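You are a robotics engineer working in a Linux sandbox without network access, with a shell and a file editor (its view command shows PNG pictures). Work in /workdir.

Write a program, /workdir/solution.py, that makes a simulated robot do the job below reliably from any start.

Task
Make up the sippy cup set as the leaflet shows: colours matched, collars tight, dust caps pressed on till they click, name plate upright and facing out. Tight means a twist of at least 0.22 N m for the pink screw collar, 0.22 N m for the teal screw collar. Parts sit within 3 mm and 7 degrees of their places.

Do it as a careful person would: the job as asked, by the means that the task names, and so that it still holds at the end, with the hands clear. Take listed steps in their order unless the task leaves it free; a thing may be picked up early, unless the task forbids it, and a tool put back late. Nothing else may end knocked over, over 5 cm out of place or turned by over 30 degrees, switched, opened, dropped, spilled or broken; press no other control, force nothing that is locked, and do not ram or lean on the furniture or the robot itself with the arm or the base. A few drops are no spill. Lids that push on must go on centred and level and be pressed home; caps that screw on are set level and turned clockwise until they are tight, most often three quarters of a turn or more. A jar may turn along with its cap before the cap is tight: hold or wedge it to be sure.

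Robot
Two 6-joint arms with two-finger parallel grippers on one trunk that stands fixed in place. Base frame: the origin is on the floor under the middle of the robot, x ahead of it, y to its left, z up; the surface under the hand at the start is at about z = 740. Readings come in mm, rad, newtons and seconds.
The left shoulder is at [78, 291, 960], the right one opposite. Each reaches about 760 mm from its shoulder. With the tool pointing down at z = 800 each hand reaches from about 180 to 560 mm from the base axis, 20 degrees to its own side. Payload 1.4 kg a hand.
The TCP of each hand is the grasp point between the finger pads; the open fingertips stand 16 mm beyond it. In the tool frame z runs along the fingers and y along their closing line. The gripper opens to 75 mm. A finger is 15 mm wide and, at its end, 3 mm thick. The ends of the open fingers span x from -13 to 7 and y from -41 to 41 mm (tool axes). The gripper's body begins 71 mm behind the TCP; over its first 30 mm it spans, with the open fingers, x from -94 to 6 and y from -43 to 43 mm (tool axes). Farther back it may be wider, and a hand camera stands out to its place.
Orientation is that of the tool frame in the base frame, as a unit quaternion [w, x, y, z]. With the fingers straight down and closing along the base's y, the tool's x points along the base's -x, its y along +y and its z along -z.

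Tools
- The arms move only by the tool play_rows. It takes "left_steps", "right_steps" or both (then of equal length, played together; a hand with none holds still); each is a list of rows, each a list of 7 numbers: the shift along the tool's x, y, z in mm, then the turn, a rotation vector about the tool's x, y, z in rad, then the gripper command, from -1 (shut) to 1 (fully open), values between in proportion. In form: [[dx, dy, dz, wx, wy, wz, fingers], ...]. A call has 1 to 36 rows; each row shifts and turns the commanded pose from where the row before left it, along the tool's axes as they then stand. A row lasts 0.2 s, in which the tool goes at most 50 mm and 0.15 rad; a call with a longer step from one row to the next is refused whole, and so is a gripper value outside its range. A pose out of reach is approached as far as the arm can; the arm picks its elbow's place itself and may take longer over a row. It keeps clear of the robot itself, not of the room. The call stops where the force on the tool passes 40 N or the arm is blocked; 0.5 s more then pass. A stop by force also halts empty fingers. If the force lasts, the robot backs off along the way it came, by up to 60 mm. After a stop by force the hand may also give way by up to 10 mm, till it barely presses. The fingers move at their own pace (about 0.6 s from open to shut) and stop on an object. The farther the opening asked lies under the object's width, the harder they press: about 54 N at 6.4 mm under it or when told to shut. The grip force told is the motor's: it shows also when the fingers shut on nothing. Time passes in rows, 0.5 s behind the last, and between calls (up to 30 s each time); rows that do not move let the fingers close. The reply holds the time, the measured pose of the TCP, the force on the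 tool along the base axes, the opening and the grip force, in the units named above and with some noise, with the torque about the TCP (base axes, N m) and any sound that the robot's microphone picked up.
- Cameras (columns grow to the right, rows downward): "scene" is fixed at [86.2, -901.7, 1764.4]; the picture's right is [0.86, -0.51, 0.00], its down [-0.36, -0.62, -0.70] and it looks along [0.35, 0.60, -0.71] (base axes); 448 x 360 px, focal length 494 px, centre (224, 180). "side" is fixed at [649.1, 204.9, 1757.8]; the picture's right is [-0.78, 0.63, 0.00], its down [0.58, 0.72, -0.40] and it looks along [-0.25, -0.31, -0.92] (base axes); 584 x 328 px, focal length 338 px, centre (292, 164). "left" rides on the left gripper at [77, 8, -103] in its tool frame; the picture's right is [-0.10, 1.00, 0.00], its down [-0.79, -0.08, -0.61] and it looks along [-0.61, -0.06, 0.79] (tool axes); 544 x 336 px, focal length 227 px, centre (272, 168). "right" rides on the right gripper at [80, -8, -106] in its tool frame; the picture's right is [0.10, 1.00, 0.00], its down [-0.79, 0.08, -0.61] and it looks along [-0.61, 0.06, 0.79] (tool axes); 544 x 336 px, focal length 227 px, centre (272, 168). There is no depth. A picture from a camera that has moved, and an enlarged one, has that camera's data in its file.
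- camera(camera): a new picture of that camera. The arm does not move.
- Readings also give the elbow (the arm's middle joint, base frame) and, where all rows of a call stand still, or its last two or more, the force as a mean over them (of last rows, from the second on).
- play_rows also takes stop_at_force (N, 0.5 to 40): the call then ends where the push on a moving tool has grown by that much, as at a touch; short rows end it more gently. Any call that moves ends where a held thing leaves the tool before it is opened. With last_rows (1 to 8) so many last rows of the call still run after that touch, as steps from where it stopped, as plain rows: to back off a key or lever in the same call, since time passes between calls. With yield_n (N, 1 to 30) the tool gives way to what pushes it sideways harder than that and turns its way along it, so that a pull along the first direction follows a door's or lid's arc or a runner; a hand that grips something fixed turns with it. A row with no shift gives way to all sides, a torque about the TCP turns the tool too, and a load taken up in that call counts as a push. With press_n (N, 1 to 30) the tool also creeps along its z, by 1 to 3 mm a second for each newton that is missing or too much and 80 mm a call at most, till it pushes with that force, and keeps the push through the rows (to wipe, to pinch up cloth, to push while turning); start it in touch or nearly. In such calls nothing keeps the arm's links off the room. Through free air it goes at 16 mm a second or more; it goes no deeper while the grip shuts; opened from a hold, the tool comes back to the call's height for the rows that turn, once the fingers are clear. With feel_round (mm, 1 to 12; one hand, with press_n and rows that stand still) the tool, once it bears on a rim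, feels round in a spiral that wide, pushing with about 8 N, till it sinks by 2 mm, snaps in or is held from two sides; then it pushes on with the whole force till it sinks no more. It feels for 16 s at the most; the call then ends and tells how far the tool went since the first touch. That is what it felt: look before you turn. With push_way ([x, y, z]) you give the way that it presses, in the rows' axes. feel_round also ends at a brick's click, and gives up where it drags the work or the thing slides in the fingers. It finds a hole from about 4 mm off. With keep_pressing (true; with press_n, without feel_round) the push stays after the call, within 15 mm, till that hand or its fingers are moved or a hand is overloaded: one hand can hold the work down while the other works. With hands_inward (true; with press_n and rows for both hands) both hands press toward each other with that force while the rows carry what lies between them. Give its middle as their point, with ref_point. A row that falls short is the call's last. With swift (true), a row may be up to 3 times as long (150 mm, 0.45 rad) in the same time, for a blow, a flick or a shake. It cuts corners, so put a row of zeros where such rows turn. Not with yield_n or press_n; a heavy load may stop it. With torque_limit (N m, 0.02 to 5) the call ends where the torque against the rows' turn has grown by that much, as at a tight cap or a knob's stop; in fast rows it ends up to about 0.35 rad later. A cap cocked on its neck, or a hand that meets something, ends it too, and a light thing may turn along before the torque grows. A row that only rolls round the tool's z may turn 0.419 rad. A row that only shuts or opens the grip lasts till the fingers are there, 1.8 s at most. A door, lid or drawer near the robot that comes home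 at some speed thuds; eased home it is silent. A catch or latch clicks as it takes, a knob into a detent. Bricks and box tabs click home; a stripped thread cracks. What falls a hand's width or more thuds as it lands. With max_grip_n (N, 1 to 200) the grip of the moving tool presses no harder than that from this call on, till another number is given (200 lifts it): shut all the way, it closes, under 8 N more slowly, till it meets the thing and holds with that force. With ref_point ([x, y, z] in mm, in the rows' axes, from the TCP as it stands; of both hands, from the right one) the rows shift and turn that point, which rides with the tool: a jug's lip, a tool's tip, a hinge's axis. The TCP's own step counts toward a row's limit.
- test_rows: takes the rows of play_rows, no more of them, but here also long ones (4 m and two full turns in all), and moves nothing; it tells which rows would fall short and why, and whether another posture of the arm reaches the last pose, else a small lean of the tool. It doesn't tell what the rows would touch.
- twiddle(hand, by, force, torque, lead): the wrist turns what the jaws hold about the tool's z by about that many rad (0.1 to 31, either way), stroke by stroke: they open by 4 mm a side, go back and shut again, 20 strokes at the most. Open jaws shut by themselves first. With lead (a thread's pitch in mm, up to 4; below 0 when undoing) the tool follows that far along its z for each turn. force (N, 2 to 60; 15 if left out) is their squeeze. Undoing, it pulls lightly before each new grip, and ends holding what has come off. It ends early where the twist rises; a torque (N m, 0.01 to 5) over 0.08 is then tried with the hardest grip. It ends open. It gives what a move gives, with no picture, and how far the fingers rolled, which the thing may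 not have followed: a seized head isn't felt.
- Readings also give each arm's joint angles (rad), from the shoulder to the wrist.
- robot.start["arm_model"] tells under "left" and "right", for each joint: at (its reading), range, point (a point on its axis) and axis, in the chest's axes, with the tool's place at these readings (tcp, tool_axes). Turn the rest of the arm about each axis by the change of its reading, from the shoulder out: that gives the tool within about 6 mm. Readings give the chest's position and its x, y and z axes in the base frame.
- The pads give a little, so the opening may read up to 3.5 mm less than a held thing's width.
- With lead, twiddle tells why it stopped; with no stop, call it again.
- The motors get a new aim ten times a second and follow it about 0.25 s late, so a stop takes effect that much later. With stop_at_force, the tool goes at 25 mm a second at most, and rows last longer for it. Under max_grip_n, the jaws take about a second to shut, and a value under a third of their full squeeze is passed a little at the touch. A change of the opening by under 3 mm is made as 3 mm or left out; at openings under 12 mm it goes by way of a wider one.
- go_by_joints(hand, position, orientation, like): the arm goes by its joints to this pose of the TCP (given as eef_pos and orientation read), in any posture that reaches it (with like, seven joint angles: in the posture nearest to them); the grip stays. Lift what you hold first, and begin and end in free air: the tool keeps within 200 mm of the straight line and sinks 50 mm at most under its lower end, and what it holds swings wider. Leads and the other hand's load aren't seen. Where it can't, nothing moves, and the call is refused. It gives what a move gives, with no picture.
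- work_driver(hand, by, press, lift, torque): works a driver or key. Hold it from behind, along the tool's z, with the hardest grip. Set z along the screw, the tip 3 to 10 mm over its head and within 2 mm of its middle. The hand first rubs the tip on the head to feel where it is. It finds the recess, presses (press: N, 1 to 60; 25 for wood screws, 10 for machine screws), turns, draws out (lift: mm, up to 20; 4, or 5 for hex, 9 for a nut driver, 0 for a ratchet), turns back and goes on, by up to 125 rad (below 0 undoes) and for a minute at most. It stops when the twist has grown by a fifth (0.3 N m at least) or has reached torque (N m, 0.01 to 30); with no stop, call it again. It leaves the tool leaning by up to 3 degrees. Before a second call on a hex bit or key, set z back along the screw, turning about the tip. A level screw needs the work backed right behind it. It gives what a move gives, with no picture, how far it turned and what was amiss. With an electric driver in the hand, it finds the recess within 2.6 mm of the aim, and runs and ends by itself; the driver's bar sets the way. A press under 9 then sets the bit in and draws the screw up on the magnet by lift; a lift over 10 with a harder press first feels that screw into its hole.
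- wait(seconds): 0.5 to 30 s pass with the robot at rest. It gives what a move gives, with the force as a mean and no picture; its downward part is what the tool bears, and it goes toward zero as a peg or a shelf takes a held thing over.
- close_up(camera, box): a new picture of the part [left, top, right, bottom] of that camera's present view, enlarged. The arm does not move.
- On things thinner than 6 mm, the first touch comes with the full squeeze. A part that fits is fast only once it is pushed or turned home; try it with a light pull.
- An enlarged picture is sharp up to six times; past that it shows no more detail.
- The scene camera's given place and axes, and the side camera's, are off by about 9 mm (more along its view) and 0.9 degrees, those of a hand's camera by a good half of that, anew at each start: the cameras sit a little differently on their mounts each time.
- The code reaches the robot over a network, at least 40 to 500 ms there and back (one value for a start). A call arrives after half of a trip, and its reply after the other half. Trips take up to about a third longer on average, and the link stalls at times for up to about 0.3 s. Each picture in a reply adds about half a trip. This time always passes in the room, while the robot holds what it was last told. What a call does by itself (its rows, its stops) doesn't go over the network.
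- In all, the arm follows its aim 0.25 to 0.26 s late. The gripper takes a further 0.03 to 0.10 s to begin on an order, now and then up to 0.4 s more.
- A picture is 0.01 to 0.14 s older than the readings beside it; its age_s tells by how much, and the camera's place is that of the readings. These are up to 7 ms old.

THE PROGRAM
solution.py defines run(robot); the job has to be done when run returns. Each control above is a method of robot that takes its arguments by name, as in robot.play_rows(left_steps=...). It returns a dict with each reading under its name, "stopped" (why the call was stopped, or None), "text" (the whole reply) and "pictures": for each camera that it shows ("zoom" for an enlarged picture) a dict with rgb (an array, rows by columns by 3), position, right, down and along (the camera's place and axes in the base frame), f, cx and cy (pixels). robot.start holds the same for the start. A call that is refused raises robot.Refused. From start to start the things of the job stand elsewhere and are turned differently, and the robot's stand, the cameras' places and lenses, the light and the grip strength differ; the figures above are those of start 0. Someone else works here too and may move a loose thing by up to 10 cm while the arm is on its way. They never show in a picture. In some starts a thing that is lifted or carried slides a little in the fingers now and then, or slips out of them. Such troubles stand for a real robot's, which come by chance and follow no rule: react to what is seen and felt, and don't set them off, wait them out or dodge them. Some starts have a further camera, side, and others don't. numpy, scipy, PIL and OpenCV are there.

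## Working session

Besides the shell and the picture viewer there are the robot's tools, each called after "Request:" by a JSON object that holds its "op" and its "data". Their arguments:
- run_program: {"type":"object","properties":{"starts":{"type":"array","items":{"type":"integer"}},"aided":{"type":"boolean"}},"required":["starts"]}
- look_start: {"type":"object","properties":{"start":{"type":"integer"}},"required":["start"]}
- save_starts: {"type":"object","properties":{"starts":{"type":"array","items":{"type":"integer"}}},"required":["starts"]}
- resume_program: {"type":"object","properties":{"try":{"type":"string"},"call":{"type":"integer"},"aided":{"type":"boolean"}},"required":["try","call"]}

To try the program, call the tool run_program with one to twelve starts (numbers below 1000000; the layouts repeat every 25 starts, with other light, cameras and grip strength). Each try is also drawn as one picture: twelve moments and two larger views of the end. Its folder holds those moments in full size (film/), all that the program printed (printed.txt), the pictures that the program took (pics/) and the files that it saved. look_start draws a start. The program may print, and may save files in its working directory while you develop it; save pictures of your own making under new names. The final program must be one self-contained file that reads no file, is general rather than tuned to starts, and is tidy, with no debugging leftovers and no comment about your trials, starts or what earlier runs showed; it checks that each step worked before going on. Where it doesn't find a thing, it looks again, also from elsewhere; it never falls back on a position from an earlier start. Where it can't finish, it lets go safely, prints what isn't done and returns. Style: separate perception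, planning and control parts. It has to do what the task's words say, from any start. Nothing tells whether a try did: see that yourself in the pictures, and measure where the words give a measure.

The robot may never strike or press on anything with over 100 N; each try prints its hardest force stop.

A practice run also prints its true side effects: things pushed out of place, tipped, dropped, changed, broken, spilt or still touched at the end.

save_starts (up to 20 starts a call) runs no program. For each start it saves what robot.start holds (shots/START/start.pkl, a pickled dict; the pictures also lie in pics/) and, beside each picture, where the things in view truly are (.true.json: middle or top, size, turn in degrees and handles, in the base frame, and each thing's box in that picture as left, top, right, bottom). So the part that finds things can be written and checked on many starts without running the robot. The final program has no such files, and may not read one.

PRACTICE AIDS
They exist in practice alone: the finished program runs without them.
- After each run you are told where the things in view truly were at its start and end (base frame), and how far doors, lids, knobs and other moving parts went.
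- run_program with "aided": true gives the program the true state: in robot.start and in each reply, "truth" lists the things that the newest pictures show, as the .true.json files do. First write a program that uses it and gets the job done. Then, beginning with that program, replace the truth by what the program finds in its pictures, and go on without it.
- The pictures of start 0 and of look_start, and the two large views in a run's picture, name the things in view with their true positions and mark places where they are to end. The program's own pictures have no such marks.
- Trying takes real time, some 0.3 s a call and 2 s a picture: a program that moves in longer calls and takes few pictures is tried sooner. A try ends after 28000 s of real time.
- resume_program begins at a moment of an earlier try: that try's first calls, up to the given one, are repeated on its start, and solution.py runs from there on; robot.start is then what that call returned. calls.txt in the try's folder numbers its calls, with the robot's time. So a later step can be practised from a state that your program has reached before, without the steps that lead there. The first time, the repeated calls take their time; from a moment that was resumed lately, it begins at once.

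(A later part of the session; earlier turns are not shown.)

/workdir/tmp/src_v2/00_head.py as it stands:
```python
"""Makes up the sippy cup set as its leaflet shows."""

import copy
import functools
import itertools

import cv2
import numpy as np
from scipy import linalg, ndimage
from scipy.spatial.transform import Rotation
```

```bash
cd /workdir; cat src/00_head.py src/10_geometry.py src/15_linkage.py src/20_shapes.py src/30_models.py src/32_gripper.py
```

```text
"""Makes up the sippy cup set as its leaflet shows."""

import collections
import contextlib
import copy
import functools
import itertools
import re

import cv2
import numpy as np
from scipy import linalg, ndimage
from scipy.spatial.transform import Rotation
# ======================================================================
# Geometry. Lengths are mm, angles rad, poses 4x4 matrices.
# ======================================================================

UP = np.array([0.0, 0.0, 1.0])
DEG = np.pi / 180


def unit(v):
    v = np.asarray(v, float)
    return v / (np.linalg.norm(v, axis=-1, keepdims=True) + 1e-12)


def length(v):
    return float(np.linalg.norm(v))


def wrap(angle, period=2 * np.pi):
    return (angle + period / 2) % period - period / 2


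def rot(vector):
    return cv2.Rodrigues(np.array(vector, float))[0]


def rotvec(R):
    return Rotation.from_matrix(R).as_rotvec()


def rot_between(a, b):
    """The smallest rotation that takes direction a to direction b."""
    a, b = unit(a), unit(b)
    axis = np.cross(a, b)
    if length(axis) < 1e-6 and a @ b < 0:
        axis = np.cross(a, [0.6, 0.8, 0.01]) * 1e-9
    return rot(axis / (length(axis) + 1e-30) * np.arctan2(length(axis), a @ b))


def angle_between(a, b):
    return float(np.arccos(np.clip(unit(a) @ unit(b), -1, 1)))


def frame(p=(0, 0, 0), R=None):
    T = np.eye(4)
    T[:3, 3] = p
    if R is not None:
        T[:3, :3] = R
    return T


def level_frame(x, y, z, yaw=0.0):
    return frame((x, y, z), rot(UP * yaw))


def inv(T):
    return frame(-T[:3, :3].T @ T[:3, 3], T[:3, :3].T)


def apply(T, points):
    return np.asarray(points, float) @ T[:3, :3].T + T[:3, 3]


def shifted(T, shift):
    return frame(T[:3, 3] + shift, T[:3, :3])


def turned(T, vector, about=None):
    """T turned by a rotation vector of the outer frame, about a point (its own origin by default)."""
    about = T[:3, 3] if about is None else np.asarray(about, float)
    R = rot(vector)
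    return frame(about + R @ (T[:3, 3] - about), R @ T[:3, :3])


def nudged(T, step):
    """T shifted by step[:3] and turned by step[3:], both in the outer frame."""
    return shifted(turned(T, step[3:]), step[:3])


def difference(A, B):
    """The step that nudges B into A."""
    return np.r_[A[:3, 3] - B[:3, 3], rotvec(A[:3, :3] @ B[:3, :3].T)]


def heading(T):
    return float(np.arctan2(T[1, 0], T[0, 0]))


def lean(T):
    return angle_between(T[:3, 2], UP)


def between(A, B, share):
    return nudged(A, share * difference(B, A))


def lever(arm):
    """What a small step of a body is at a point that lies arm away from its origin."""
    A = np.eye(6)
    A[:3, 3:] = np.cross(np.eye(3), arm).T
    return A


def pointing(position, yaw, tilt):
    """A tool pose with the fingers down, tilted outward and then yawed."""
    return frame(position, rot(UP * yaw) @ rot([0, -tilt, 0]) @ np.diag([-1.0, 1.0, -1.0]))
# ======================================================================
# Kinematics of one arm: a yaw, three pitches, a sideways tilt and a roll.
# ======================================================================

JOINTS = [0, 1, 3, 4, 5, 6]


def signed_angle(a, b, axis):
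    return np.arctan2(np.sum(np.cross(a, b) * axis, -1), np.sum(a * b, -1))


class Linkage:
    """Forward and inverse kinematics, for many poses at once."""

    def __init__(self, model, chest):
        self.rest = np.array(model["at"])[JOINTS]
        self.low, self.high = np.array(model["range"])[JOINTS].T
        self.points = apply(chest, model["point"])[JOINTS]
        self.axes = unit(np.array(model["axis"])[JOINTS] @ chest[:3, :3].T)
        self.tool = chest @ frame(model["tcp"], Rotation.from_matrix(np.transpose(model["tool_axes"])).as_matrix())
        self.base = self.points[0]
        wrist = self.points[5] + self.axes[5] * ((self.points[4] - self.points[5]) @ self.axes[5])
        self.wrist = apply(inv(self.tool), wrist)
        out = np.cross(self.axes[1], UP)
        self.bearing = np.arctan2(out[1], out[0])
        flat = [self.in_plane(p - self.base, out) for p in (*self.points[1:4], wrist)]
        self.shoulder, (self.upper, self.fore, self.hand) = flat[0], np.diff(flat)
        self.low[2] = self.rest[2] - np.angle(self.fore / self.upper)
        z = self.tool[:3, 2]
        self.sense = np.sign(np.sum(self.axes * [UP, *self.axes[1:4], np.cross(self.axes[1], z), z], 1))
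        self.wrist_rest = np.zeros(3)
        self.wrist_rest = self.wrist_angles(self.tool[None], out[None])[0]

    @staticmethod
    def in_plane(v, out):
        """A vector in the arm's upright plane as a complex number, so that pitching multiplies it."""
        return v[..., 2] + 1j * np.sum(v * out, -1)

    def wrist_angles(self, T, out):
        across, z = np.cross(UP, out), T[:, :3, 2]
        hinge = unit(np.cross(across, z))
        angles = np.c_[np.angle(self.in_plane(hinge, out)), signed_angle(across, z, hinge),
                       signed_angle(hinge, T[:, :3, 1], z)]
        return wrap(angles - self.wrist_rest)

    def inverse(self, T):
        """Joint angles for poses (n, 4, 4); a pose out of reach gets an elbow beyond its limit."""
        wrist = T[:, :3, :3] @ self.wrist + T[:, :3, 3] - self.base
        out = unit(wrist * [1, 1, 0])
        pitch, tilt, roll = self.wrist_angles(T, out).T
        span = self.in_plane(wrist, out) - self.hand * np.exp(1j * pitch) - self.shoulder
        a, b = abs(self.upper), abs(self.fore)
        cosine = (abs(span) ** 2 - a * a - b * b) / (2 * a * b)
        bend = np.arccos(np.clip(cosine, -1, 1))
        elbow = bend - np.angle(self.fore / self.upper)
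        shoulder = np.angle(span / (a + b * np.exp(1j * bend)) / self.upper)
        yaw = np.arctan2(out[:, 1], out[:, 0]) - self.bearing
        q = wrap(self.rest + self.sense * np.c_[yaw, shoulder, elbow, pitch - shoulder - elbow, tilt, roll])
        q[:, 2] -= np.maximum(cosine - 1, 0)
        return q

    def room(self, q):
        """How far joint angles stay inside their limits (rad); a nearly straight elbow counts as one."""
        gaps = np.minimum(q - self.low - [0, 0, 0.42, 0, 0.3, 0], self.high - q - [0, 0, 0, 0, 0.3, 0])
        return gaps.min(-1)

    def links(self, q):
        """How each of the six links has moved from its rest, for joint angles (n, 6)."""
        moved, links = np.eye(4), []
        for angle, axis, point in zip((q - self.rest).T, self.axes, self.points):
            T = np.tile(np.eye(4), (len(q), 1, 1))
            T[:, :3, :3] = Rotation.from_rotvec(angle[:, None] * axis).as_matrix()
            T[:, :3, 3] = point - T[:, :3, :3] @ point
            moved = moved @ T
            links.append(moved)
        return links

    def forward(self, q):
        return self.links(q)[-1] @ self.tool
# ======================================================================
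# Shapes. Each solid gives its signed distance and the edges an eye sees.
# ======================================================================

def stroke(a, b, spacing, margin=0.0):
    """Points and tangents along the line from a to b."""
    a, b = np.asarray(a, float), np.asarray(b, float)
    span = length(b - a)
    n = max(1, int(round((span - 2 * margin) / spacing)))
    along = margin + (np.arange(n) + 0.5) / n * (span - 2 * margin)
    way = (b - a) / span
    return a + along[:, None] * way, np.tile(way, (n, 1))


def circle(centre, radius, spacing):
    n = max(8, int(2 * np.pi * radius / spacing))
    a = (np.arange(n) + 0.5) * 2 * np.pi / n
    out = np.c_[np.cos(a), np.sin(a), np.zeros(n)]
    return np.asarray(centre) + radius * out, np.cross(UP, out)


def joined(strokes):
    if not strokes:
        return np.zeros((0, 3)), np.zeros((0, 3))
    return np.vstack([s[0] for s in strokes]), np.vstack([s[1] for s in strokes])


class Lathe:
    """A solid of revolution about z. The profile (r, z) runs anticlockwise."""

    CELL = 0.25
    CREASE = 50 * DEG

    def __init__(self, profile):
        self.profile = np.array(profile, float)
        step = np.roll(self.profile, -1, 0) - self.profile
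        self.normals = unit(np.c_[step[:, 1], -step[:, 0]])
        self.corner = np.array([0.0, self.profile[:, 1].min() - 2])
        cols, rows = ((self.profile.max(0) + 2 - self.corner) / self.CELL).astype(int)
        solid = np.zeros((rows, cols), np.uint8)
        cv2.fillPoly(solid, [np.round((self.profile - self.corner) / self.CELL * 16).astype(np.int32)], 1, shift=4)
        self.table = (ndimage.distance_transform_edt(1 - solid) - ndimage.distance_transform_edt(solid)) * self.CELL

    def distance(self, P):
        r = np.hypot(P[..., 0], P[..., 1]) / self.CELL
        z = (P[..., 2] - self.corner[1]) / self.CELL
        col = np.minimum(r + 0.5, self.table.shape[1] - 1).astype(int)
        row = np.clip(z + 0.5, 0, self.table.shape[0] - 1).astype(int)
        return self.table[row, col] + np.maximum(np.hypot(r - col, z - row) - 1, 0) * self.CELL

    def edges(self, eye, spacing):
        strokes = []
        reach, bearing = np.hypot(eye[0], eye[1]) + 1e-9, np.arctan2(eye[1], eye[0])
        for i, (r, z) in enumerate(self.profile):
            before, after = self.normals[i - 1], self.normals[i]
            r2, z2 = self.profile[(i + 1) % len(self.profile)]
            bend = np.arctan2(before[0] * after[1] - before[1] * after[0], before @ after)
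            if r > 0 and bend > 0:
                P, T = circle((0, 0, z), r, spacing)
                outward = P[:, :2] @ eye[:2] / r - r
                faces = [n[0] * outward + n[1] * (eye[2] - z) > 0 for n in (before, after)]
                seen = faces[0] | faces[1] if bend > self.CREASE else faces[0] ^ faces[1]
                strokes.append((P[seen], T[seen]))
            if after[0] > 0.05:
                cosine = (r + after[1] / after[0] * (z - eye[2])) / reach
                if abs(cosine) < 1 and np.hypot(r2 - r, z2 - z) > 0.4 * spacing:
                    for a in bearing + np.arccos(cosine) * np.array([-1, 1]):
                        c, s = np.cos(a), np.sin(a)
                        strokes.append(stroke((r * c, r * s, z), (r2 * c, r2 * s, z2), spacing))
        return joined(strokes)

    def skin(self, spacing):
        rings = [stroke(np.r_[a, 0], np.r_[b, 0], spacing)[0]
                 for a, b in zip(self.profile, np.roll(self.profile, -1, 0)) if a[0] + b[0] > 0]
        return np.vstack([circle((0, 0, z), r, spacing)[0] for r, z, _ in np.vstack(rings)])


class Box:
    """A block from corner low to corner high."""

    def __init__(self, low, high):
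        self.low, self.high = np.array(low, float), np.array(high, float)

    def distance(self, P):
        q = np.maximum(self.low - P, P - self.high)
        return np.linalg.norm(np.maximum(q, 0), axis=-1) + np.minimum(q.max(-1), 0)

    def hides(self, P, eye, depth):
        way = eye - P + 1e-9
        a, b = (self.low + depth - P) / way, (self.high - depth - P) / way
        return np.maximum(np.minimum(a, b).max(1), 0) < np.minimum(np.maximum(a, b).min(1), 1)

    def edges(self, eye, spacing):
        strokes = []
        ends, facing = (self.low, self.high), (eye < self.low, eye > self.high)
        for k, s, t in itertools.product(range(3), (0, 1), (0, 1)):
            i, j = (k + 1) % 3, (k + 2) % 3
            if facing[s][i] or facing[t][j]:
                a, b = self.low.copy(), self.high.copy()
                a[i] = b[i] = ends[s][i]
                a[j] = b[j] = ends[t][j]
                strokes.append(stroke(a, b, spacing, min(1.0, (b[k] - a[k]) / 4)))
        return joined(strokes)

    def skin(self, spacing):
        axes = [np.linspace(a, b, int((b - a) / spacing) + 2) for a, b in zip(self.low, self.high)]
        P = np.stack(np.meshgrid(*axes), -1).reshape(-1, 3)
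        return P[self.distance(P) > -0.01]


class Tube:
    """A round bar along a polyline."""

    def __init__(self, path, radius):
        self.path, self.radius = np.array(path, float), radius

    def distance(self, P):
        best = np.full(P.shape[:-1], np.inf)
        for a, b in zip(self.path, self.path[1:]):
            t = np.clip((P - a) @ (b - a) / ((b - a) @ (b - a)), 0, 1)
            best = np.minimum(best, np.linalg.norm(P - a - t[..., None] * (b - a), axis=-1))
        return best - self.radius

    def spine(self, spacing):
        return joined([stroke(a, b, spacing) for a, b in zip(self.path, self.path[1:])])

    def edges(self, eye, spacing):
        P, T = self.spine(spacing)
        side = unit(np.cross(T, eye - P)) * self.radius
        return np.vstack([P + side, P - side]), np.vstack([T, T])

    def skin(self, spacing):
        P, T = self.spine(spacing)
        u = unit(np.cross(T, [0.01, 1, 0.02])) * self.radius
        return np.vstack([P + u, P - u, P + np.cross(T, u), P - np.cross(T, u)])


class Shape:
    """Solids in one frame, with further edges (functions of the spacing) and thin lines drawn on them."""

    def __init__(self, *solids, marks=(), lines=None):
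        self.solids, self.marks, self.lines = solids, marks, lines
        self.skin = np.vstack([s.skin(5.0) for s in solids])
        self.sparse = self.skin[np.random.default_rng(0).permutation(len(self.skin))[:120]]
        self.middle = (self.skin.min(0) + self.skin.max(0)) / 2
        self.radius = np.linalg.norm(self.skin - self.middle, axis=1).max() + 1

    def distance(self, P):
        return np.min([s.distance(P) for s in self.solids], axis=0)

    def hides(self, P, eye, depth=0.35):
        """Which points have this shape between them and the eye."""
        if all(isinstance(s, Box) for s in self.solids):
            return np.any([s.hides(P, eye, depth) for s in self.solids], axis=0)
        way = unit(eye - P)
        nearest = np.einsum("ij,ij->i", self.middle - P, way)
        half = self.radius ** 2 - np.sum((P + nearest[:, None] * way - self.middle) ** 2, axis=1)
        half = np.sqrt(np.maximum(half, 0))
        first, last = np.maximum(nearest - half, 0.8), nearest + half
        hidden = np.zeros(len(P), bool)
        cut = last > first
        if cut.any():
            t = first[cut, None] + (last - first)[cut, None] * np.linspace(0, 1, 36) ** 1.5
            hidden[cut] = self.distance(P[cut, None] + t[..., None] * way[cut, None]).min(1) < -depth
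        return hidden

    def edges(self, eye, spacing):
        P, T = joined([s.edges(eye, spacing) for s in self.solids] + [m(spacing) for m in self.marks])
        seen = ~self.hides(P, eye)
        return P[seen], T[seen]
# ======================================================================
# The things of the job, each in its own frame with z up from its foot.
# ======================================================================

TABLE_Z = 740.0
BOARD_SIZE = (740.0, 220.0, 9.0)
BOARD_Z = TABLE_Z + BOARD_SIZE[2]
GRID = 20.0
HOLDER_AT, HOLDER_SIZE = np.array([270.0, -70.0, 0.0]), np.array([106.0, 22.0, 14.0])
STAND_SIZE = (250.0, 105.0, 26.0)
WELLS = {"pink": (-68.0, 7.0), "teal": (68.0, 7.0)}
WELL_RADIUS, WELL_FLOOR = 29.5, 12.0
SLOT_Y, SLOT_HALF, SLOT_FLOOR = -40.0, (45.5, 1.9), 12.0
PLATE_SIZE = (90.0, 3.0, 46.0)
CUP_SHOULDER, CUP_RIM = 86.0, 110.0
RING_ON_BLOCK = 3.0
# What each part goes on, and how high its foot then sits over the foot of that.
SEATS = {"ring": ("cup", 40.5), "spout": ("cup", 104.3), "collar": ("cup", 105.5), "cap": ("collar", 16.0)}
COLLAR_DOWN, THREAD_PITCH = 100.0, 3.7
CAP_HEIGHT = 34.0
ROUND = ("cup", "spout", "collar", "cap")


def cuboid(size, foot=(0, 0, 0)):
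    return Box(foot + np.multiply(size, (-0.5, -0.5, 0)), foot + np.multiply(size, (0.5, 0.5, 1)))


def stand_marks(spacing):
    top = STAND_SIZE[2]
    x, y = SLOT_HALF
    wells = [circle((wx, wy, top), WELL_RADIUS, spacing) for wx, wy in WELLS.values()]
    sides = [stroke((-x, SLOT_Y + s * y, top), (x, SLOT_Y + s * y, top), spacing) for s in (-1, 1)]
    ends = [stroke((s * x, SLOT_Y - y, top), (s * x, SLOT_Y + y, top), spacing) for s in (-1, 1)]
    return joined(wells + sides + ends)


def grid_lines():
    """The middle of every side of the board's squares."""
    x, y = (int(s / 2 / GRID) * GRID for s in BOARD_SIZE[:2])
    return joined([stroke((-x, v, 0), (x, v, 0), GRID) for v in np.arange(-y, y + 1, GRID)]
                  + [stroke((v, -y, 0), (v, y, 0), GRID) for v in np.arange(-x, x + 1, GRID)])


HANDLE = np.array([(27, 0, 50), (41, 0, 50), (48.5, 0, 46.5), (52.5, 0, 37), (52.5, 0, 23), (44, 0, 2.5)])

SHAPES = {
    "board": Shape(cuboid(BOARD_SIZE, (0, 0, -BOARD_SIZE[2])), cuboid(HOLDER_SIZE, HOLDER_AT), lines=grid_lines()),
    "stand": Shape(cuboid(STAND_SIZE), marks=[stand_marks]),
    "block": Shape(Lathe([(0, 0), (27, 0), (27, 49), (21, 49), (21, 54), (0, 54)])),
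    "cup": Shape(Lathe([(0, 0), (27, 0), (29, 3), (29, 84.8), (28, 86), (22.2, 86), (22.2, 110), (19.5, 110),
                        (19.5, 80), (0, 80)])),
    "ring": Shape(Lathe([(23.6, 46), (29, 46), (29, 54), (23.6, 54)]), Tube(HANDLE, 4), Tube(HANDLE * [-1, 1, 1], 4)),
    "spout": Shape(Lathe([(0, 0), (17.5, 0), (17.5, 5.7), (22.2, 5.7), (22.2, 8.7), (11.5, 8.7), (11.5, 23.4),
                          (5.6, 34.4), (5.1, 35.7), (0, 35.7)])),
    "collar": Shape(Lathe([(23, 0), (28, 0), (28, 15), (27, 16), (20.4, 16), (20.4, 21), (12.6, 21), (12.6, 13),
                           (23, 13)])),
    "cap": Shape(Lathe([(22, 0), (24, 0), (23.9, 23.3), (22.3, 27.6), (19.5, 30.4), (10, 33.4), (0, 34), (0, 32),
                        (19, 28), (22, 23)])),
    "plate": Shape(cuboid(PLATE_SIZE)),
}
# ======================================================================
# The gripper, in the tool frame. A finger's y counts from its inner face.
# ======================================================================

OPENING = 75.0
FINGER_FRONT = 8.0
PAD_MIDDLE, CAMERA_AT = np.array([0.0, 0.0, 9.0]), np.array([78.0, 0.0, -104.0])
FINGER_BACK_EDGE = np.array([(6.7, 1.5, 14.8), (7.15, 6.4, -13.9), (7.6, 23.0, -54.8)])
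FINGER_FAR_EDGE = np.array([(-6.4, -0.15, 14.5), (-23.85, 0.15, -5.8), (-55.9, 2.6, -41.5)])
# Cross sections from the tip back: z, x of the far edge, and the thickness at the near and at the far edge.
FINGER_SECTIONS = np.array([(16, -7, 3, 3), (-6, -24, 6, 4), (-14, -32, 7, 4), (-41, -57, 18, 7),
                            (-52, -94, 24, 10), (-71, -94, 27, 10)], float)


def both_fingers(points, gap):
    side = np.asarray(points, float) + [0, gap / 2, 0]
    return np.stack([side, side * [1, -1, 1]])


def finger_section(z, far, near_thickness, far_thickness):
    return np.array([(7, 0, z), (7, near_thickness, z), (far, far_thickness, z), (far, 0, z)])


class Fingers:
    """The outline that the open fingers show to their camera."""

    lines, middle, radius = None, np.zeros(3), 40.0

    def distance(self, P):
        return np.linalg.norm(P, axis=-1) - self.radius

    def edges(self, eye, spacing):
        tip = both_fingers([(6.1, 0.3, 13.9), (6.1, 2.1, 13.9)], OPENING)
        chains = [*both_fingers(FINGER_BACK_EDGE, OPENING), *both_fingers(FINGER_FAR_EDGE, OPENING), *tip]
        return joined([stroke(a, b, spacing / 2, 0.3) for chain in chains for a, b in zip(chain, chain[1:])])


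SHAPES["fingers"] = Fingers()


def gripper_pieces(gap):
    """Corners of convex pieces that together cover the gripper."""
    sections = [finger_section(*s) for s in FINGER_SECTIONS]
    pieces = [piece for a, b in zip(sections, sections[1:]) for piece in both_fingers(np.vstack([a, b]), gap)]
    return pieces + [np.array(list(itertools.product((-94, 7), (-50, 50), (-58, -75))), float)]


@functools.cache
def gripper_skin(gap):
    """Points on the fingers, the body, the wrist and the camera, for collision checks."""
    finger = []
    for z in (16, 12, 8, 3, -3, -10, -18, -27, -36, -45, -55, -68):
        corners = finger_section(*[np.interp(-z, -FINGER_SECTIONS[:, 0], column) for column in FINGER_SECTIONS.T])
        for a, b in ((corners[0], corners[3]), (corners[1], corners[2])):
            finger += list(np.linspace(a, b, int(length(b - a) / (6 if z > 0 else 14)) + 2))
    body = Box((-94, -43, -165), (6, 43, -68)).skin(22)
    camera = Box((62, -24, -124), (98, 24, -90)).skin(18)
    rod = stroke((10, 0, -115), (62, 0, -115), 14)[0]
    return np.vstack([*both_fingers(finger, gap), body, camera, rod])
```

```bash
cd /workdir; cat src/40_vision.py src/44_calibration.py
```

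```text
# ======================================================================
# Perception: pictures, and fitting a shape's edges to them.
# ======================================================================

def ramp(value, low, high):
    return np.clip((value - low) / (high - low), 0, 1)


def white_balance(rgb):
    """Gains that make the commonest pale colour of a picture, which is the table's, a neutral grey."""
    logs = np.log(np.asarray(rgb, float)[::3, ::3, :3].reshape(-1, 3) + 4)
    logs = logs[logs.mean(1) > np.median(logs.mean(1))]
    casts, cast = logs - logs.mean(1, keepdims=True), np.zeros(3)
    for width in (0.15, 0.1, 0.06, 0.04, 0.03):
        weight = np.exp(-np.sum((casts - cast) ** 2, axis=1) / width ** 2) + 1e-9
        cast = weight @ casts / weight.sum()
    return np.exp(-cast)


def likeness(rgb, colour):
    logs = np.log(rgb + 6)
    red, blue, light = logs[..., 0] - logs[..., 1], logs[..., 2] - logs[..., 1], logs.mean(-1)
    if colour in ("black", "white"):
        plain = ramp(np.hypot(red, blue), 0.2, 0.12)
        dark = ramp(np.percentile(light, 85) - light, 0.45, 0.7)
        if colour == "black":
            return plain * dark
        table = plain * (1 - dark)
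        around = cv2.blur(table * light, (61, 61)) / (cv2.blur(table, (61, 61)) + 1e-6)
        return table * ramp(light - around - 2 * blue, 0.06, 0.2)
    bluish = blue / (np.abs(red) + 0.03)
    rosy = ramp(bluish, -0.45, -0.1) * ramp(bluish, 0.8, 0.65)
    minty = ramp(np.abs(bluish), 0.75, 0.5)
    return ramp(light, 2.9, 3.3) * {
        "pink": ramp(red, 0.42, 0.55) * rosy,
        "pale pink": ramp(red, 0.09, 0.16) * ramp(red, 0.55, 0.42) * rosy,
        "teal": ramp(-red, 0.42, 0.55) * minty,
        "pale teal": ramp(-red, 0.09, 0.16) * ramp(-red, 0.55, 0.42) * minty,
        "purple": ramp(red, 0.12, 0.22) * ramp(bluish, 0.05, 0.3) * ramp(rgb[..., 0], 160, 125),
        "wood": ramp(red, 0.06, 0.12) * ramp(-blue, 0.16, 0.26),
    }[colour]


class View:
    """A picture with the pose of its camera (columns: right, down, along)."""

    def __init__(self, picture, pose=None, balance=1.0):
        self.rgb = (np.asarray(picture["rgb"])[..., :3] * balance).astype(np.float32)
        self.f = float(picture["f"])
        self.centre = np.array([picture["cx"], picture["cy"]]) - 0.5
        self.size = np.array(self.rgb.shape[1::-1])
        if pose is None:
            axes = np.c_[picture["right"], picture["down"], picture["along"]]
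            pose = frame(picture["position"], Rotation.from_matrix(axes).as_matrix())
        self.pose = pose
        self.blocked, self.mount = np.zeros(self.rgb.shape[:2], bool), None
        self.smooth = cv2.GaussianBlur(self.rgb, (0, 0), 0.7)
        self.maps = {}

    @property
    def eye(self):
        return self.pose[:3, 3]

    def project(self, P):
        C = (np.asarray(P, float) - self.eye) @ self.pose[:3, :3]
        depth = np.maximum(C[..., 2:], 1.0)
        return self.centre + self.f * C[..., :2] / depth, depth[..., 0]

    def ray(self, uv):
        xy = (np.asarray(uv, float) - self.centre) / self.f
        return np.concatenate([xy, np.ones_like(xy[..., :1])], -1) @ self.pose[:3, :3].T

    def on_level(self, uv, z):
        ray = self.ray(uv)
        return self.eye + ray * ((z - self.eye[2]) / np.minimum(ray[..., 2:], -1e-3))

    def contains(self, uv, margin=2):
        return np.all((uv >= margin) & (uv <= self.size - 1 - margin), axis=-1)

    def shows(self, P):
        """Which points are in the picture and not behind the fingers."""
        uv, depth = self.project(P)
        px = np.clip(np.round(uv), 0, self.size - 1).astype(int)
        behind = self.blocked[px[..., 1], px[..., 0]]
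        if self.mount is not None:
            behind &= apply(self.mount @ inv(self.pose), P)[..., 0] < FINGER_FRONT
        return self.contains(uv) & (depth > 20) & ~behind

    def sees(self, P, things):
        """Which points are shown and not behind any of these things."""
        seen = self.shows(P)
        for thing in things:
            if seen.any():
                seen[seen] = ~thing.hides(P[seen], self.eye)
        return seen

    def block_gripper(self, mount, gap):
        """Marks the pixels that the gripper covers; mount is the camera's pose in the tool frame."""
        covered = np.zeros(self.rgb.shape[:2], np.uint8)
        for piece in gripper_pieces(gap):
            corners = self.project(apply(self.pose @ inv(mount), piece))[0]
            cv2.fillConvexPoly(covered, cv2.convexHull(np.round(corners).astype(np.int32)), 1)
        self.blocked, self.mount = cv2.dilate(covered, np.ones((5, 5), np.uint8)) > 0, mount

    def grain(self, blur):
        """The direction of nearby edges at each pixel, as the cosine and sine of twice their normal's angle."""
        if blur not in self.maps:
            gx, gy = (cv2.Sobel(self.smooth, -1, *axis) / 8 for axis in ((1, 0), (0, 1)))
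            xx, xy, yy = (np.mean(v, axis=-1) for v in (gx * gx, gx * gy, gy * gy))
            field = np.dstack([xx - yy, 2 * xy]) / (xx + yy + 3.0 ** 2)[..., None]
            self.maps[blur] = cv2.GaussianBlur(field, (0, 0), blur) * np.float32(np.hypot(1, blur / 1.2))
        return self.maps[blur]

    def tint(self, colour):
        """How much each pixel looks like a colour, from 0 to 1."""
        if colour not in self.maps:
            self.maps[colour] = likeness(self.smooth, colour).astype(np.float32)
        return self.maps[colour]

    def sample(self, image, uv):
        flat = uv.reshape(len(uv), -1, 2).astype(np.float32)
        values = cv2.remap(image, flat[..., 0], flat[..., 1], cv2.INTER_LINEAR, borderMode=cv2.BORDER_REPLICATE)
        return values.reshape(uv.shape[:-1] + image.shape[2:])

    def across(self, P, T):
        """Pixels of edge points, their normals there, and the pixels moved along these per mm of each point."""
        uv, depth = self.project(P)
        tangent = unit(self.project(P + 0.2 * T)[0] - uv)
        normal = np.c_[-tangent[:, 1], tangent[:, 0]]
        inward = -np.einsum("ij,ij->i", normal, uv - self.centre)
        slope = np.c_[self.f * normal, inward] / depth[:, None] @ self.pose[:3, :3].T
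        return uv, normal, slope

    def profiles(self, uv, normal, reach, width):
        """Colours along each normal from -reach to reach, averaged along the edge."""
        tangent = np.c_[normal[:, 1], -normal[:, 0]]
        out = np.arange(-reach, reach + 1)[None, :, None, None] * normal[:, None, None]
        side = np.arange(-width, width + 1)[None, None, :, None] * tangent[:, None, None]
        return self.sample(self.smooth, uv[:, None, None] + out + side).mean(2)


class Sighting:
    """Edge points of a shape in one view, each with the likeliest places of a picture edge beside it."""

    PEAKS = 4

    def __init__(self, view, P, T, reach, lines=False):
        self.view, self.lines = view, lines
        self.uv, self.normal, _ = view.across(P, T)
        if lines:
            grey = view.profiles(self.uv, self.normal, reach + 3, 3).mean(-1)
            response = grey[:, 2:-2] - (grey[:, :-4] + grey[:, 4:]) / 2
            response *= 3 * (np.abs(grey[:, :-4] - grey[:, 4:]) < 8)
        else:
            colours = view.profiles(self.uv, self.normal, reach + 2, 1)
            step = colours[:, 2:] - colours[:, :-2]
            grey = step.mean(-1, keepdims=True)
            response = np.sqrt(grey[..., 0] ** 2 + 4 * np.mean((step - grey) ** 2, axis=-1))
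        left, middle, right = response[:, :-2], response[:, 1:-1], response[:, 2:]
        peak = np.where((middle > left) & (middle >= right), middle, 0)
        offset = np.arange(-reach, reach + 1) + (right - left) / (2 * np.maximum(2 * middle - left - right, 1e-6))
        offset = np.clip(offset, -reach - 1, reach + 1)
        peak *= view.contains(self.uv[:, None] + offset[..., None] * self.normal[:, None], 1)
        best = np.argsort(-peak, axis=1)[:, :self.PEAKS]
        self.offsets = np.take_along_axis(offset, best, 1)
        peak = np.maximum(np.take_along_axis(peak, best, 1), 0)
        self.strengths = peak ** 2 / (peak ** 2 + 8.0 ** 2) * np.sqrt(peak / (peak[:, :1] + 1e-6))

    def match(self, P, T, tolerance):
        """For the points as they now lie: miss in pixels, its weight, and its slope."""
        uv, _, slope = self.view.across(P, T)
        miss = self.offsets - np.einsum("ij,ij->i", uv - self.uv, self.normal)[:, None]
        merit = self.strengths / (1 + (miss / tolerance) ** 2) ** 2
        rows, best = np.arange(len(P)), merit.argmax(1)
        return miss[rows, best], merit[rows, best], slope


class Thing:
    """A thing of some kind at a pose.

    The doubt is the covariance of a step about its pivot, or None where the pose counts as exact.
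    """

    def __init__(self, name, kind, pose=None, doubt=None, colour=None):
        self.name, self.kind, self.shape, self.colour = name, kind, SHAPES[kind], colour
        self.pose, self.doubt, self.pivot = pose, doubt, self.shape.middle

    def at(self, pose, doubt=None):
        other = copy.copy(self)
        other.pose, other.doubt = pose, doubt
        return other

    def after(self, step):
        """The pose after a step about the pivot."""
        return nudged(self.hub, step) @ frame(-self.pivot)

    @property
    def hub(self):
        return self.pose @ frame(self.pivot)

    @property
    def middle(self):
        return apply(self.pose, self.shape.middle)

    @property
    def skin(self):
        return apply(self.pose, self.shape.skin)

    def distance(self, P):
        return self.shape.distance(apply(inv(self.pose), P))

    def hides(self, P, eye):
        back = inv(self.pose)
        return self.shape.hides(apply(back, P), apply(back, eye))

    def pixel_size(self, view):
        """How many mm a pixel of the view covers on this thing."""
        return (self.distance(view.eye[None])[0] + min(self.shape.radius / 2, 40)) / view.f

    def outline(self, view, others=(), pixels=7, lines=False):
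        """Points and tangents of the edges (or lines) that the view shows of this thing."""
        if lines:
            P, T = self.shape.lines
        else:
            P, T = self.shape.edges(apply(inv(self.pose), view.eye), pixels * self.pixel_size(view))
        P, T = apply(self.pose, P), T @ self.pose[:3, :3].T
        seen = view.sees(P, [other for other in others if other.name != self.name])
        return P[seen], T[seen]


def spread(shift, turn):
    """A pose covariance from standard deviations of the shift (mm) and the turn (degrees)."""
    return np.diag(np.r_[np.ones(3) * shift, np.ones(3) * turn * DEG] ** 2)


class Fit:
    """Moves things, and the camera if it is in doubt, until their edges lie on those of the pictures.

    With a camera_doubt, all the views were taken from one place. The priors name where a thing's hub
    or the camera is expected, if not where it starts.
    """

    def __init__(self, views, things, others=(), camera_doubt=None, priors=()):
        self.views, self.things, self.others = views, things, list(others)
        self.loose = [t for t in things if t.doubt is not None]
        self.moves_camera, priors = camera_doubt is not None, dict(priors)
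        self.priors = [(priors.get(t.name, t.hub), np.linalg.inv(t.doubt)) for t in self.loose]
        if self.moves_camera:
            self.priors.append((priors.get("camera", views[0].pose), np.linalg.inv(camera_doubt)))

    def poses(self):
        return [t.hub for t in self.loose] + [self.views[0].pose] * self.moves_camera

    def run(self, reach, finest=0.0):
        """Looks for edges up to reach mm away, then ever nearer, down to a pixel or two."""
        pixel = min(t.pixel_size(v) for t in self.things for v in self.views)
        while True:
            sightings = self.sight(reach)
            for _ in range(4):
                self.step(sightings, reach / 3)
            if reach < max(2.5 * pixel, finest):
                return self
            reach /= 2.2

    def sight(self, reach):
        sightings = []
        for view, thing in itertools.product(self.views, self.things):
            pixel, back = thing.pixel_size(view), inv(thing.pose)
            ruled = thing.shape.lines is not None and reach < GRID / 3
            for lines in (False, True)[:1 + ruled]:
                P, T = thing.outline(view, self.others, lines=lines)
                if len(P):
                    sighting = Sighting(view, P, T, int(np.clip(reach / pixel, 3, 40)), lines)
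                    sightings.append((thing, sighting, apply(back, P), T @ back[:3, :3].T, pixel))
        return sightings

    def step(self, sightings, tolerance):
        size = 6 * len(self.priors)
        normal, pull = np.zeros((size, size)), np.zeros(size)
        self.support, self.tally = 0.0, {t.name: np.zeros(2) for t in self.things}
        for thing, sighting, P, T, pixel in sightings:
            P, T = apply(thing.pose, P), T @ thing.pose[:3, :3].T
            width = max(tolerance / pixel, 0.9)
            miss, merit, slope = sighting.match(P, T, width)
            self.support += merit.sum()
            if not sighting.lines:
                self.tally[thing.name] += merit.sum(), len(merit)
            J = np.zeros((len(P), size))
            if thing.doubt is not None:
                k = 6 * self.loose.index(thing)
                J[:, k:k + 6] = np.c_[slope, np.cross(P - thing.hub[:3, 3], slope)]
            if self.moves_camera:
                J[:, -6:] = -np.c_[slope, np.cross(P - sighting.view.eye, slope)]
            weight = merit / width
            normal += J.T @ (J * weight[:, None])
            pull += J.T @ (weight * miss)
        self.strain = 0.0
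        for i, (pose, (prior, firmness)) in enumerate(zip(self.poses(), self.priors)):
            k, back = slice(6 * i, 6 * i + 6), difference(prior, pose)
            normal[k, k] += firmness
            pull[k] += firmness @ back
            self.strain += back @ firmness @ back
        self.covariance = np.linalg.inv(normal)
        steps = (self.covariance @ pull).reshape(-1, 6)
        for thing, step in zip(self.loose, steps):
            thing.pose = thing.after(step)
        if self.moves_camera:
            pose = nudged(self.views[0].pose, steps[-1])
            for view in self.views:
                view.pose = pose

    def quality(self, thing):
        """The share of the thing's edge points that found their edge."""
        found, sought = self.tally[thing.name]
        return found / (sought + 8)

    def doubt(self, thing=None):
        """What doubt is left about a thing, or else about the camera."""
        k = 6 * (len(self.loose) if thing is None else self.loose.index(thing))
        return self.covariance[k:k + 6, k:k + 6]


def edge_scores(view, P, T, moved, blur):
    """For each set of moved points (n, points, 3), how many of them lie on edges that run their way."""
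    normal = view.across(P, T)[1]
    twice = np.c_[normal[:, 0] ** 2 - normal[:, 1] ** 2, 2 * normal[:, 0] * normal[:, 1]]
    uv = view.project(moved)[0]
    return (np.minimum(np.sum(view.sample(view.grain(blur), uv) * twice, -1), 1) * view.contains(uv)).sum(1)


def stepped(P, steps, pivot):
    """Points after each of many steps about a pivot."""
    return (P - pivot) @ Rotation.from_rotvec(-steps[:, 3:]).as_matrix() + pivot + steps[:, None, :3]


def draws(doubt, count):
    """Steps spread as the doubt says, the first of them none at all."""
    steps = np.random.default_rng(0).multivariate_normal(np.zeros(6), doubt, count, check_valid="ignore")
    steps[0] = 0
    return steps
# ======================================================================
# Perception: where a hand truly is, given what its motors read.
# ======================================================================

class Calibration:
    """Learns the gap between an arm's readings and the truth from located pictures.

    The gap is a sum of geometric faults (joint offsets, link lengths, the seats of the arm and of
    the camera) and of a rest that is alike only in like postures.
    """

    MEMORY = 70
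    REST = spread(1.3, 0.25)
    NOISE = spread(0.3, 0.07)

    def __init__(self, linkage, told_mount):
        self.linkage, self.told_mount, self.mount = linkage, told_mount, told_mount
        self.sights, self.solver = [], None

    def faults(self, reading):
        """The posture, the camera as read, and the camera's step for one standard deviation of each fault."""
        q = self.linkage.inverse(reading[None])
        camera = reading @ self.told_mount
        links = [T[0] for T in self.linkage.links(q)]

        def shift(way, size):
            return np.r_[way, 0, 0, 0] * size

        def turn(axis, point, degrees):
            return np.r_[np.cross(axis, camera[:3, 3] - point), axis] * degrees * DEG

        faults = [shift(way, size) for way, size in zip(np.eye(3), (15, 15, 4))]
        faults += [turn(way, self.linkage.base, 1.5) for way in np.eye(3)]
        faults += [f for way in camera[:3, :3].T for f in (shift(way, 6), turn(way, camera[:3, 3], 0.7))]
        for T, axis, point, angle in zip(links, self.linkage.axes, self.linkage.points, q[0] - self.linkage.rest):
            hinge = turn(T[:3, :3] @ axis, apply(T, point), 1)
            faults += [2 * hinge, 0.8 * angle * hinge]
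            faults += [f for way in T[:3, :3].T for f in (shift(way, 1.5), turn(way, apply(T, point), 0.3))]
        return q[0], camera, np.array(faults).T

    def kinship(self, q, faults, other_q, other_faults):
        apart = np.sum((q - other_q) ** 2)
        return faults @ other_faults.T + self.REST * (0.7 * np.exp(-apart / 0.3) + 0.3 * np.exp(-apart / 0.02))

    def learn(self, reading, camera, doubt):
        q, told, faults = self.faults(reading)
        self.sights.append((q, faults, difference(camera, told), 4 * doubt + self.NOISE))
        if len(self.sights) > self.MEMORY:
            del self.sights[self.MEMORY // 4]
        K = np.block([[self.kinship(*a[:2], *b[:2]) + a[3] * (a is b) for b in self.sights] for a in self.sights])
        self.solver = linalg.cho_factor(K)
        self.weights = linalg.cho_solve(self.solver, np.concatenate([s[2] for s in self.sights]))

    def camera(self, reading):
        """The camera's true pose at a reading, and its doubt."""
        q, told, faults = self.faults(reading)
        doubt = self.kinship(q, faults, q, faults) + self.NOISE
        if not self.sights:
            return told, doubt
        kin = np.hstack([self.kinship(q, faults, *s[:2]) for s in self.sights])
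        return nudged(told, kin @ self.weights), doubt - kin @ linalg.cho_solve(self.solver, kin.T)

    def tool(self, reading):
        return self.camera(reading)[0] @ inv(self.mount)

    def reading(self, tool):
        """What the motors read when the tool is truly at this pose."""
        reading = tool
        for _ in range(4):
            reading = tool @ inv(self.tool(reading)) @ reading
        return reading

    def fit_mount(self, views):
        """Finds the camera's true seat on the hand from the open fingers in its pictures."""
        views = [copy.copy(v) for v in views]
        fingers = Thing("fingers", "fingers", np.eye(4))
        for view in views:
            view.pose, view.mount, view.blocked = self.told_mount, None, np.zeros_like(view.blocked)
        P, T = fingers.outline(views[0])
        shifts = np.array(list(itertools.product(np.arange(-18, 19, 1.5), repeat=3)))
        uv = views[0].project(P - shifts[:, None])[0]
        light = cv2.GaussianBlur(np.percentile([np.log(v.rgb.mean(-1) + 15) for v in views], 75, axis=0), (0, 0), 1.2)
        slope = views[0].sample(np.dstack([cv2.Sobel(light, -1, 1, 0), cv2.Sobel(light, -1, 0, 1)]) / 8, uv)
        normal = views[0].across(P, T)[1]
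        scores = np.sum(np.abs(np.sum(slope * normal, -1)) / (np.linalg.norm(slope, axis=-1) + 0.08), axis=1)
        for view in views:
            view.pose = shifted(self.told_mount, shifts[np.argmax(scores - np.sum(shifts ** 2, 1) / 100)])
        Fit(views, [fingers], (), spread(6, 0.5) / len(views), {"camera": self.told_mount}).run(2.5)
        self.mount = views[0].pose


def locate_camera(view, board, others, doubt):
    """Fits a view's camera to the board, from several guesses if it is in much doubt. Gives the doubt left."""
    prior = view.pose
    offset = lever(view.on_level(view.centre * [1, 0.5], BOARD_Z) - view.eye)
    blur = np.sqrt(np.trace((offset @ doubt @ offset.T)[:3, :3]))
    guesses = [prior]
    P, T = board.outline(view, others, 12)
    if blur > 5 and len(P):
        steps = draws(doubt, 2500)
        scores = edge_scores(view, P, T, stepped(P, -steps, view.eye), 3.0)
        guesses += [nudged(prior, steps[i]) for i in np.argsort(-scores)[:8]]
    fits = []
    for guess in guesses:
        view.pose = guess
        fit = Fit([view], [board], others, doubt, {"camera": prior}).run(np.clip(1.5 * blur, 4, 14))
        fits.append((fit.support - fit.strain, view.pose, fit.doubt()))
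    _, view.pose, doubt = max(fits, key=lambda entry: entry[0])
    return doubt


def guess_board(views):
    """The board's rough pose: where the table looks black from most views."""
    xs, ys = np.arange(150, 760, 5.0), np.arange(-800, 800, 5.0)
    P = np.stack(np.meshgrid(xs, ys, [BOARD_Z], indexing="ij"), -1)[:, :, 0]
    black, seen = np.zeros(P.shape[:2]), np.full(P.shape[:2], 0.5)
    for view in views:
        uv, shown = view.project(P)[0], view.shows(P)
        coloured = sum(view.tint(c) for c in ("wood", "pink", "teal", "pale pink", "pale teal"))
        black += shown * view.sample(2 * view.tint("black") - 1 + np.minimum(coloured, 1), uv)
        seen += shown
    best = None
    for yaw in np.radians(np.arange(-135, -44, 1.5)):
        outline = np.zeros((161, 161), np.float32)
        corners = np.array([(-1, -1, 0), (1, -1, 0), (1, 1, 0), (-1, 1, 0)]) * BOARD_SIZE / 2 @ rot(UP * yaw).T
        cv2.fillConvexPoly(outline, np.round((corners[:, 1::-1] / 5 + 80) * 16).astype(np.int32), 1, shift=4)
        votes = cv2.filter2D((black / seen).astype(np.float32), -1, outline, borderType=cv2.BORDER_CONSTANT)
        if best is None or votes.max() > best[0]:
            best = votes.max(), P[np.unravel_index(votes.argmax(), votes.shape)], yaw
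    return level_frame(*best[1], best[2])
```

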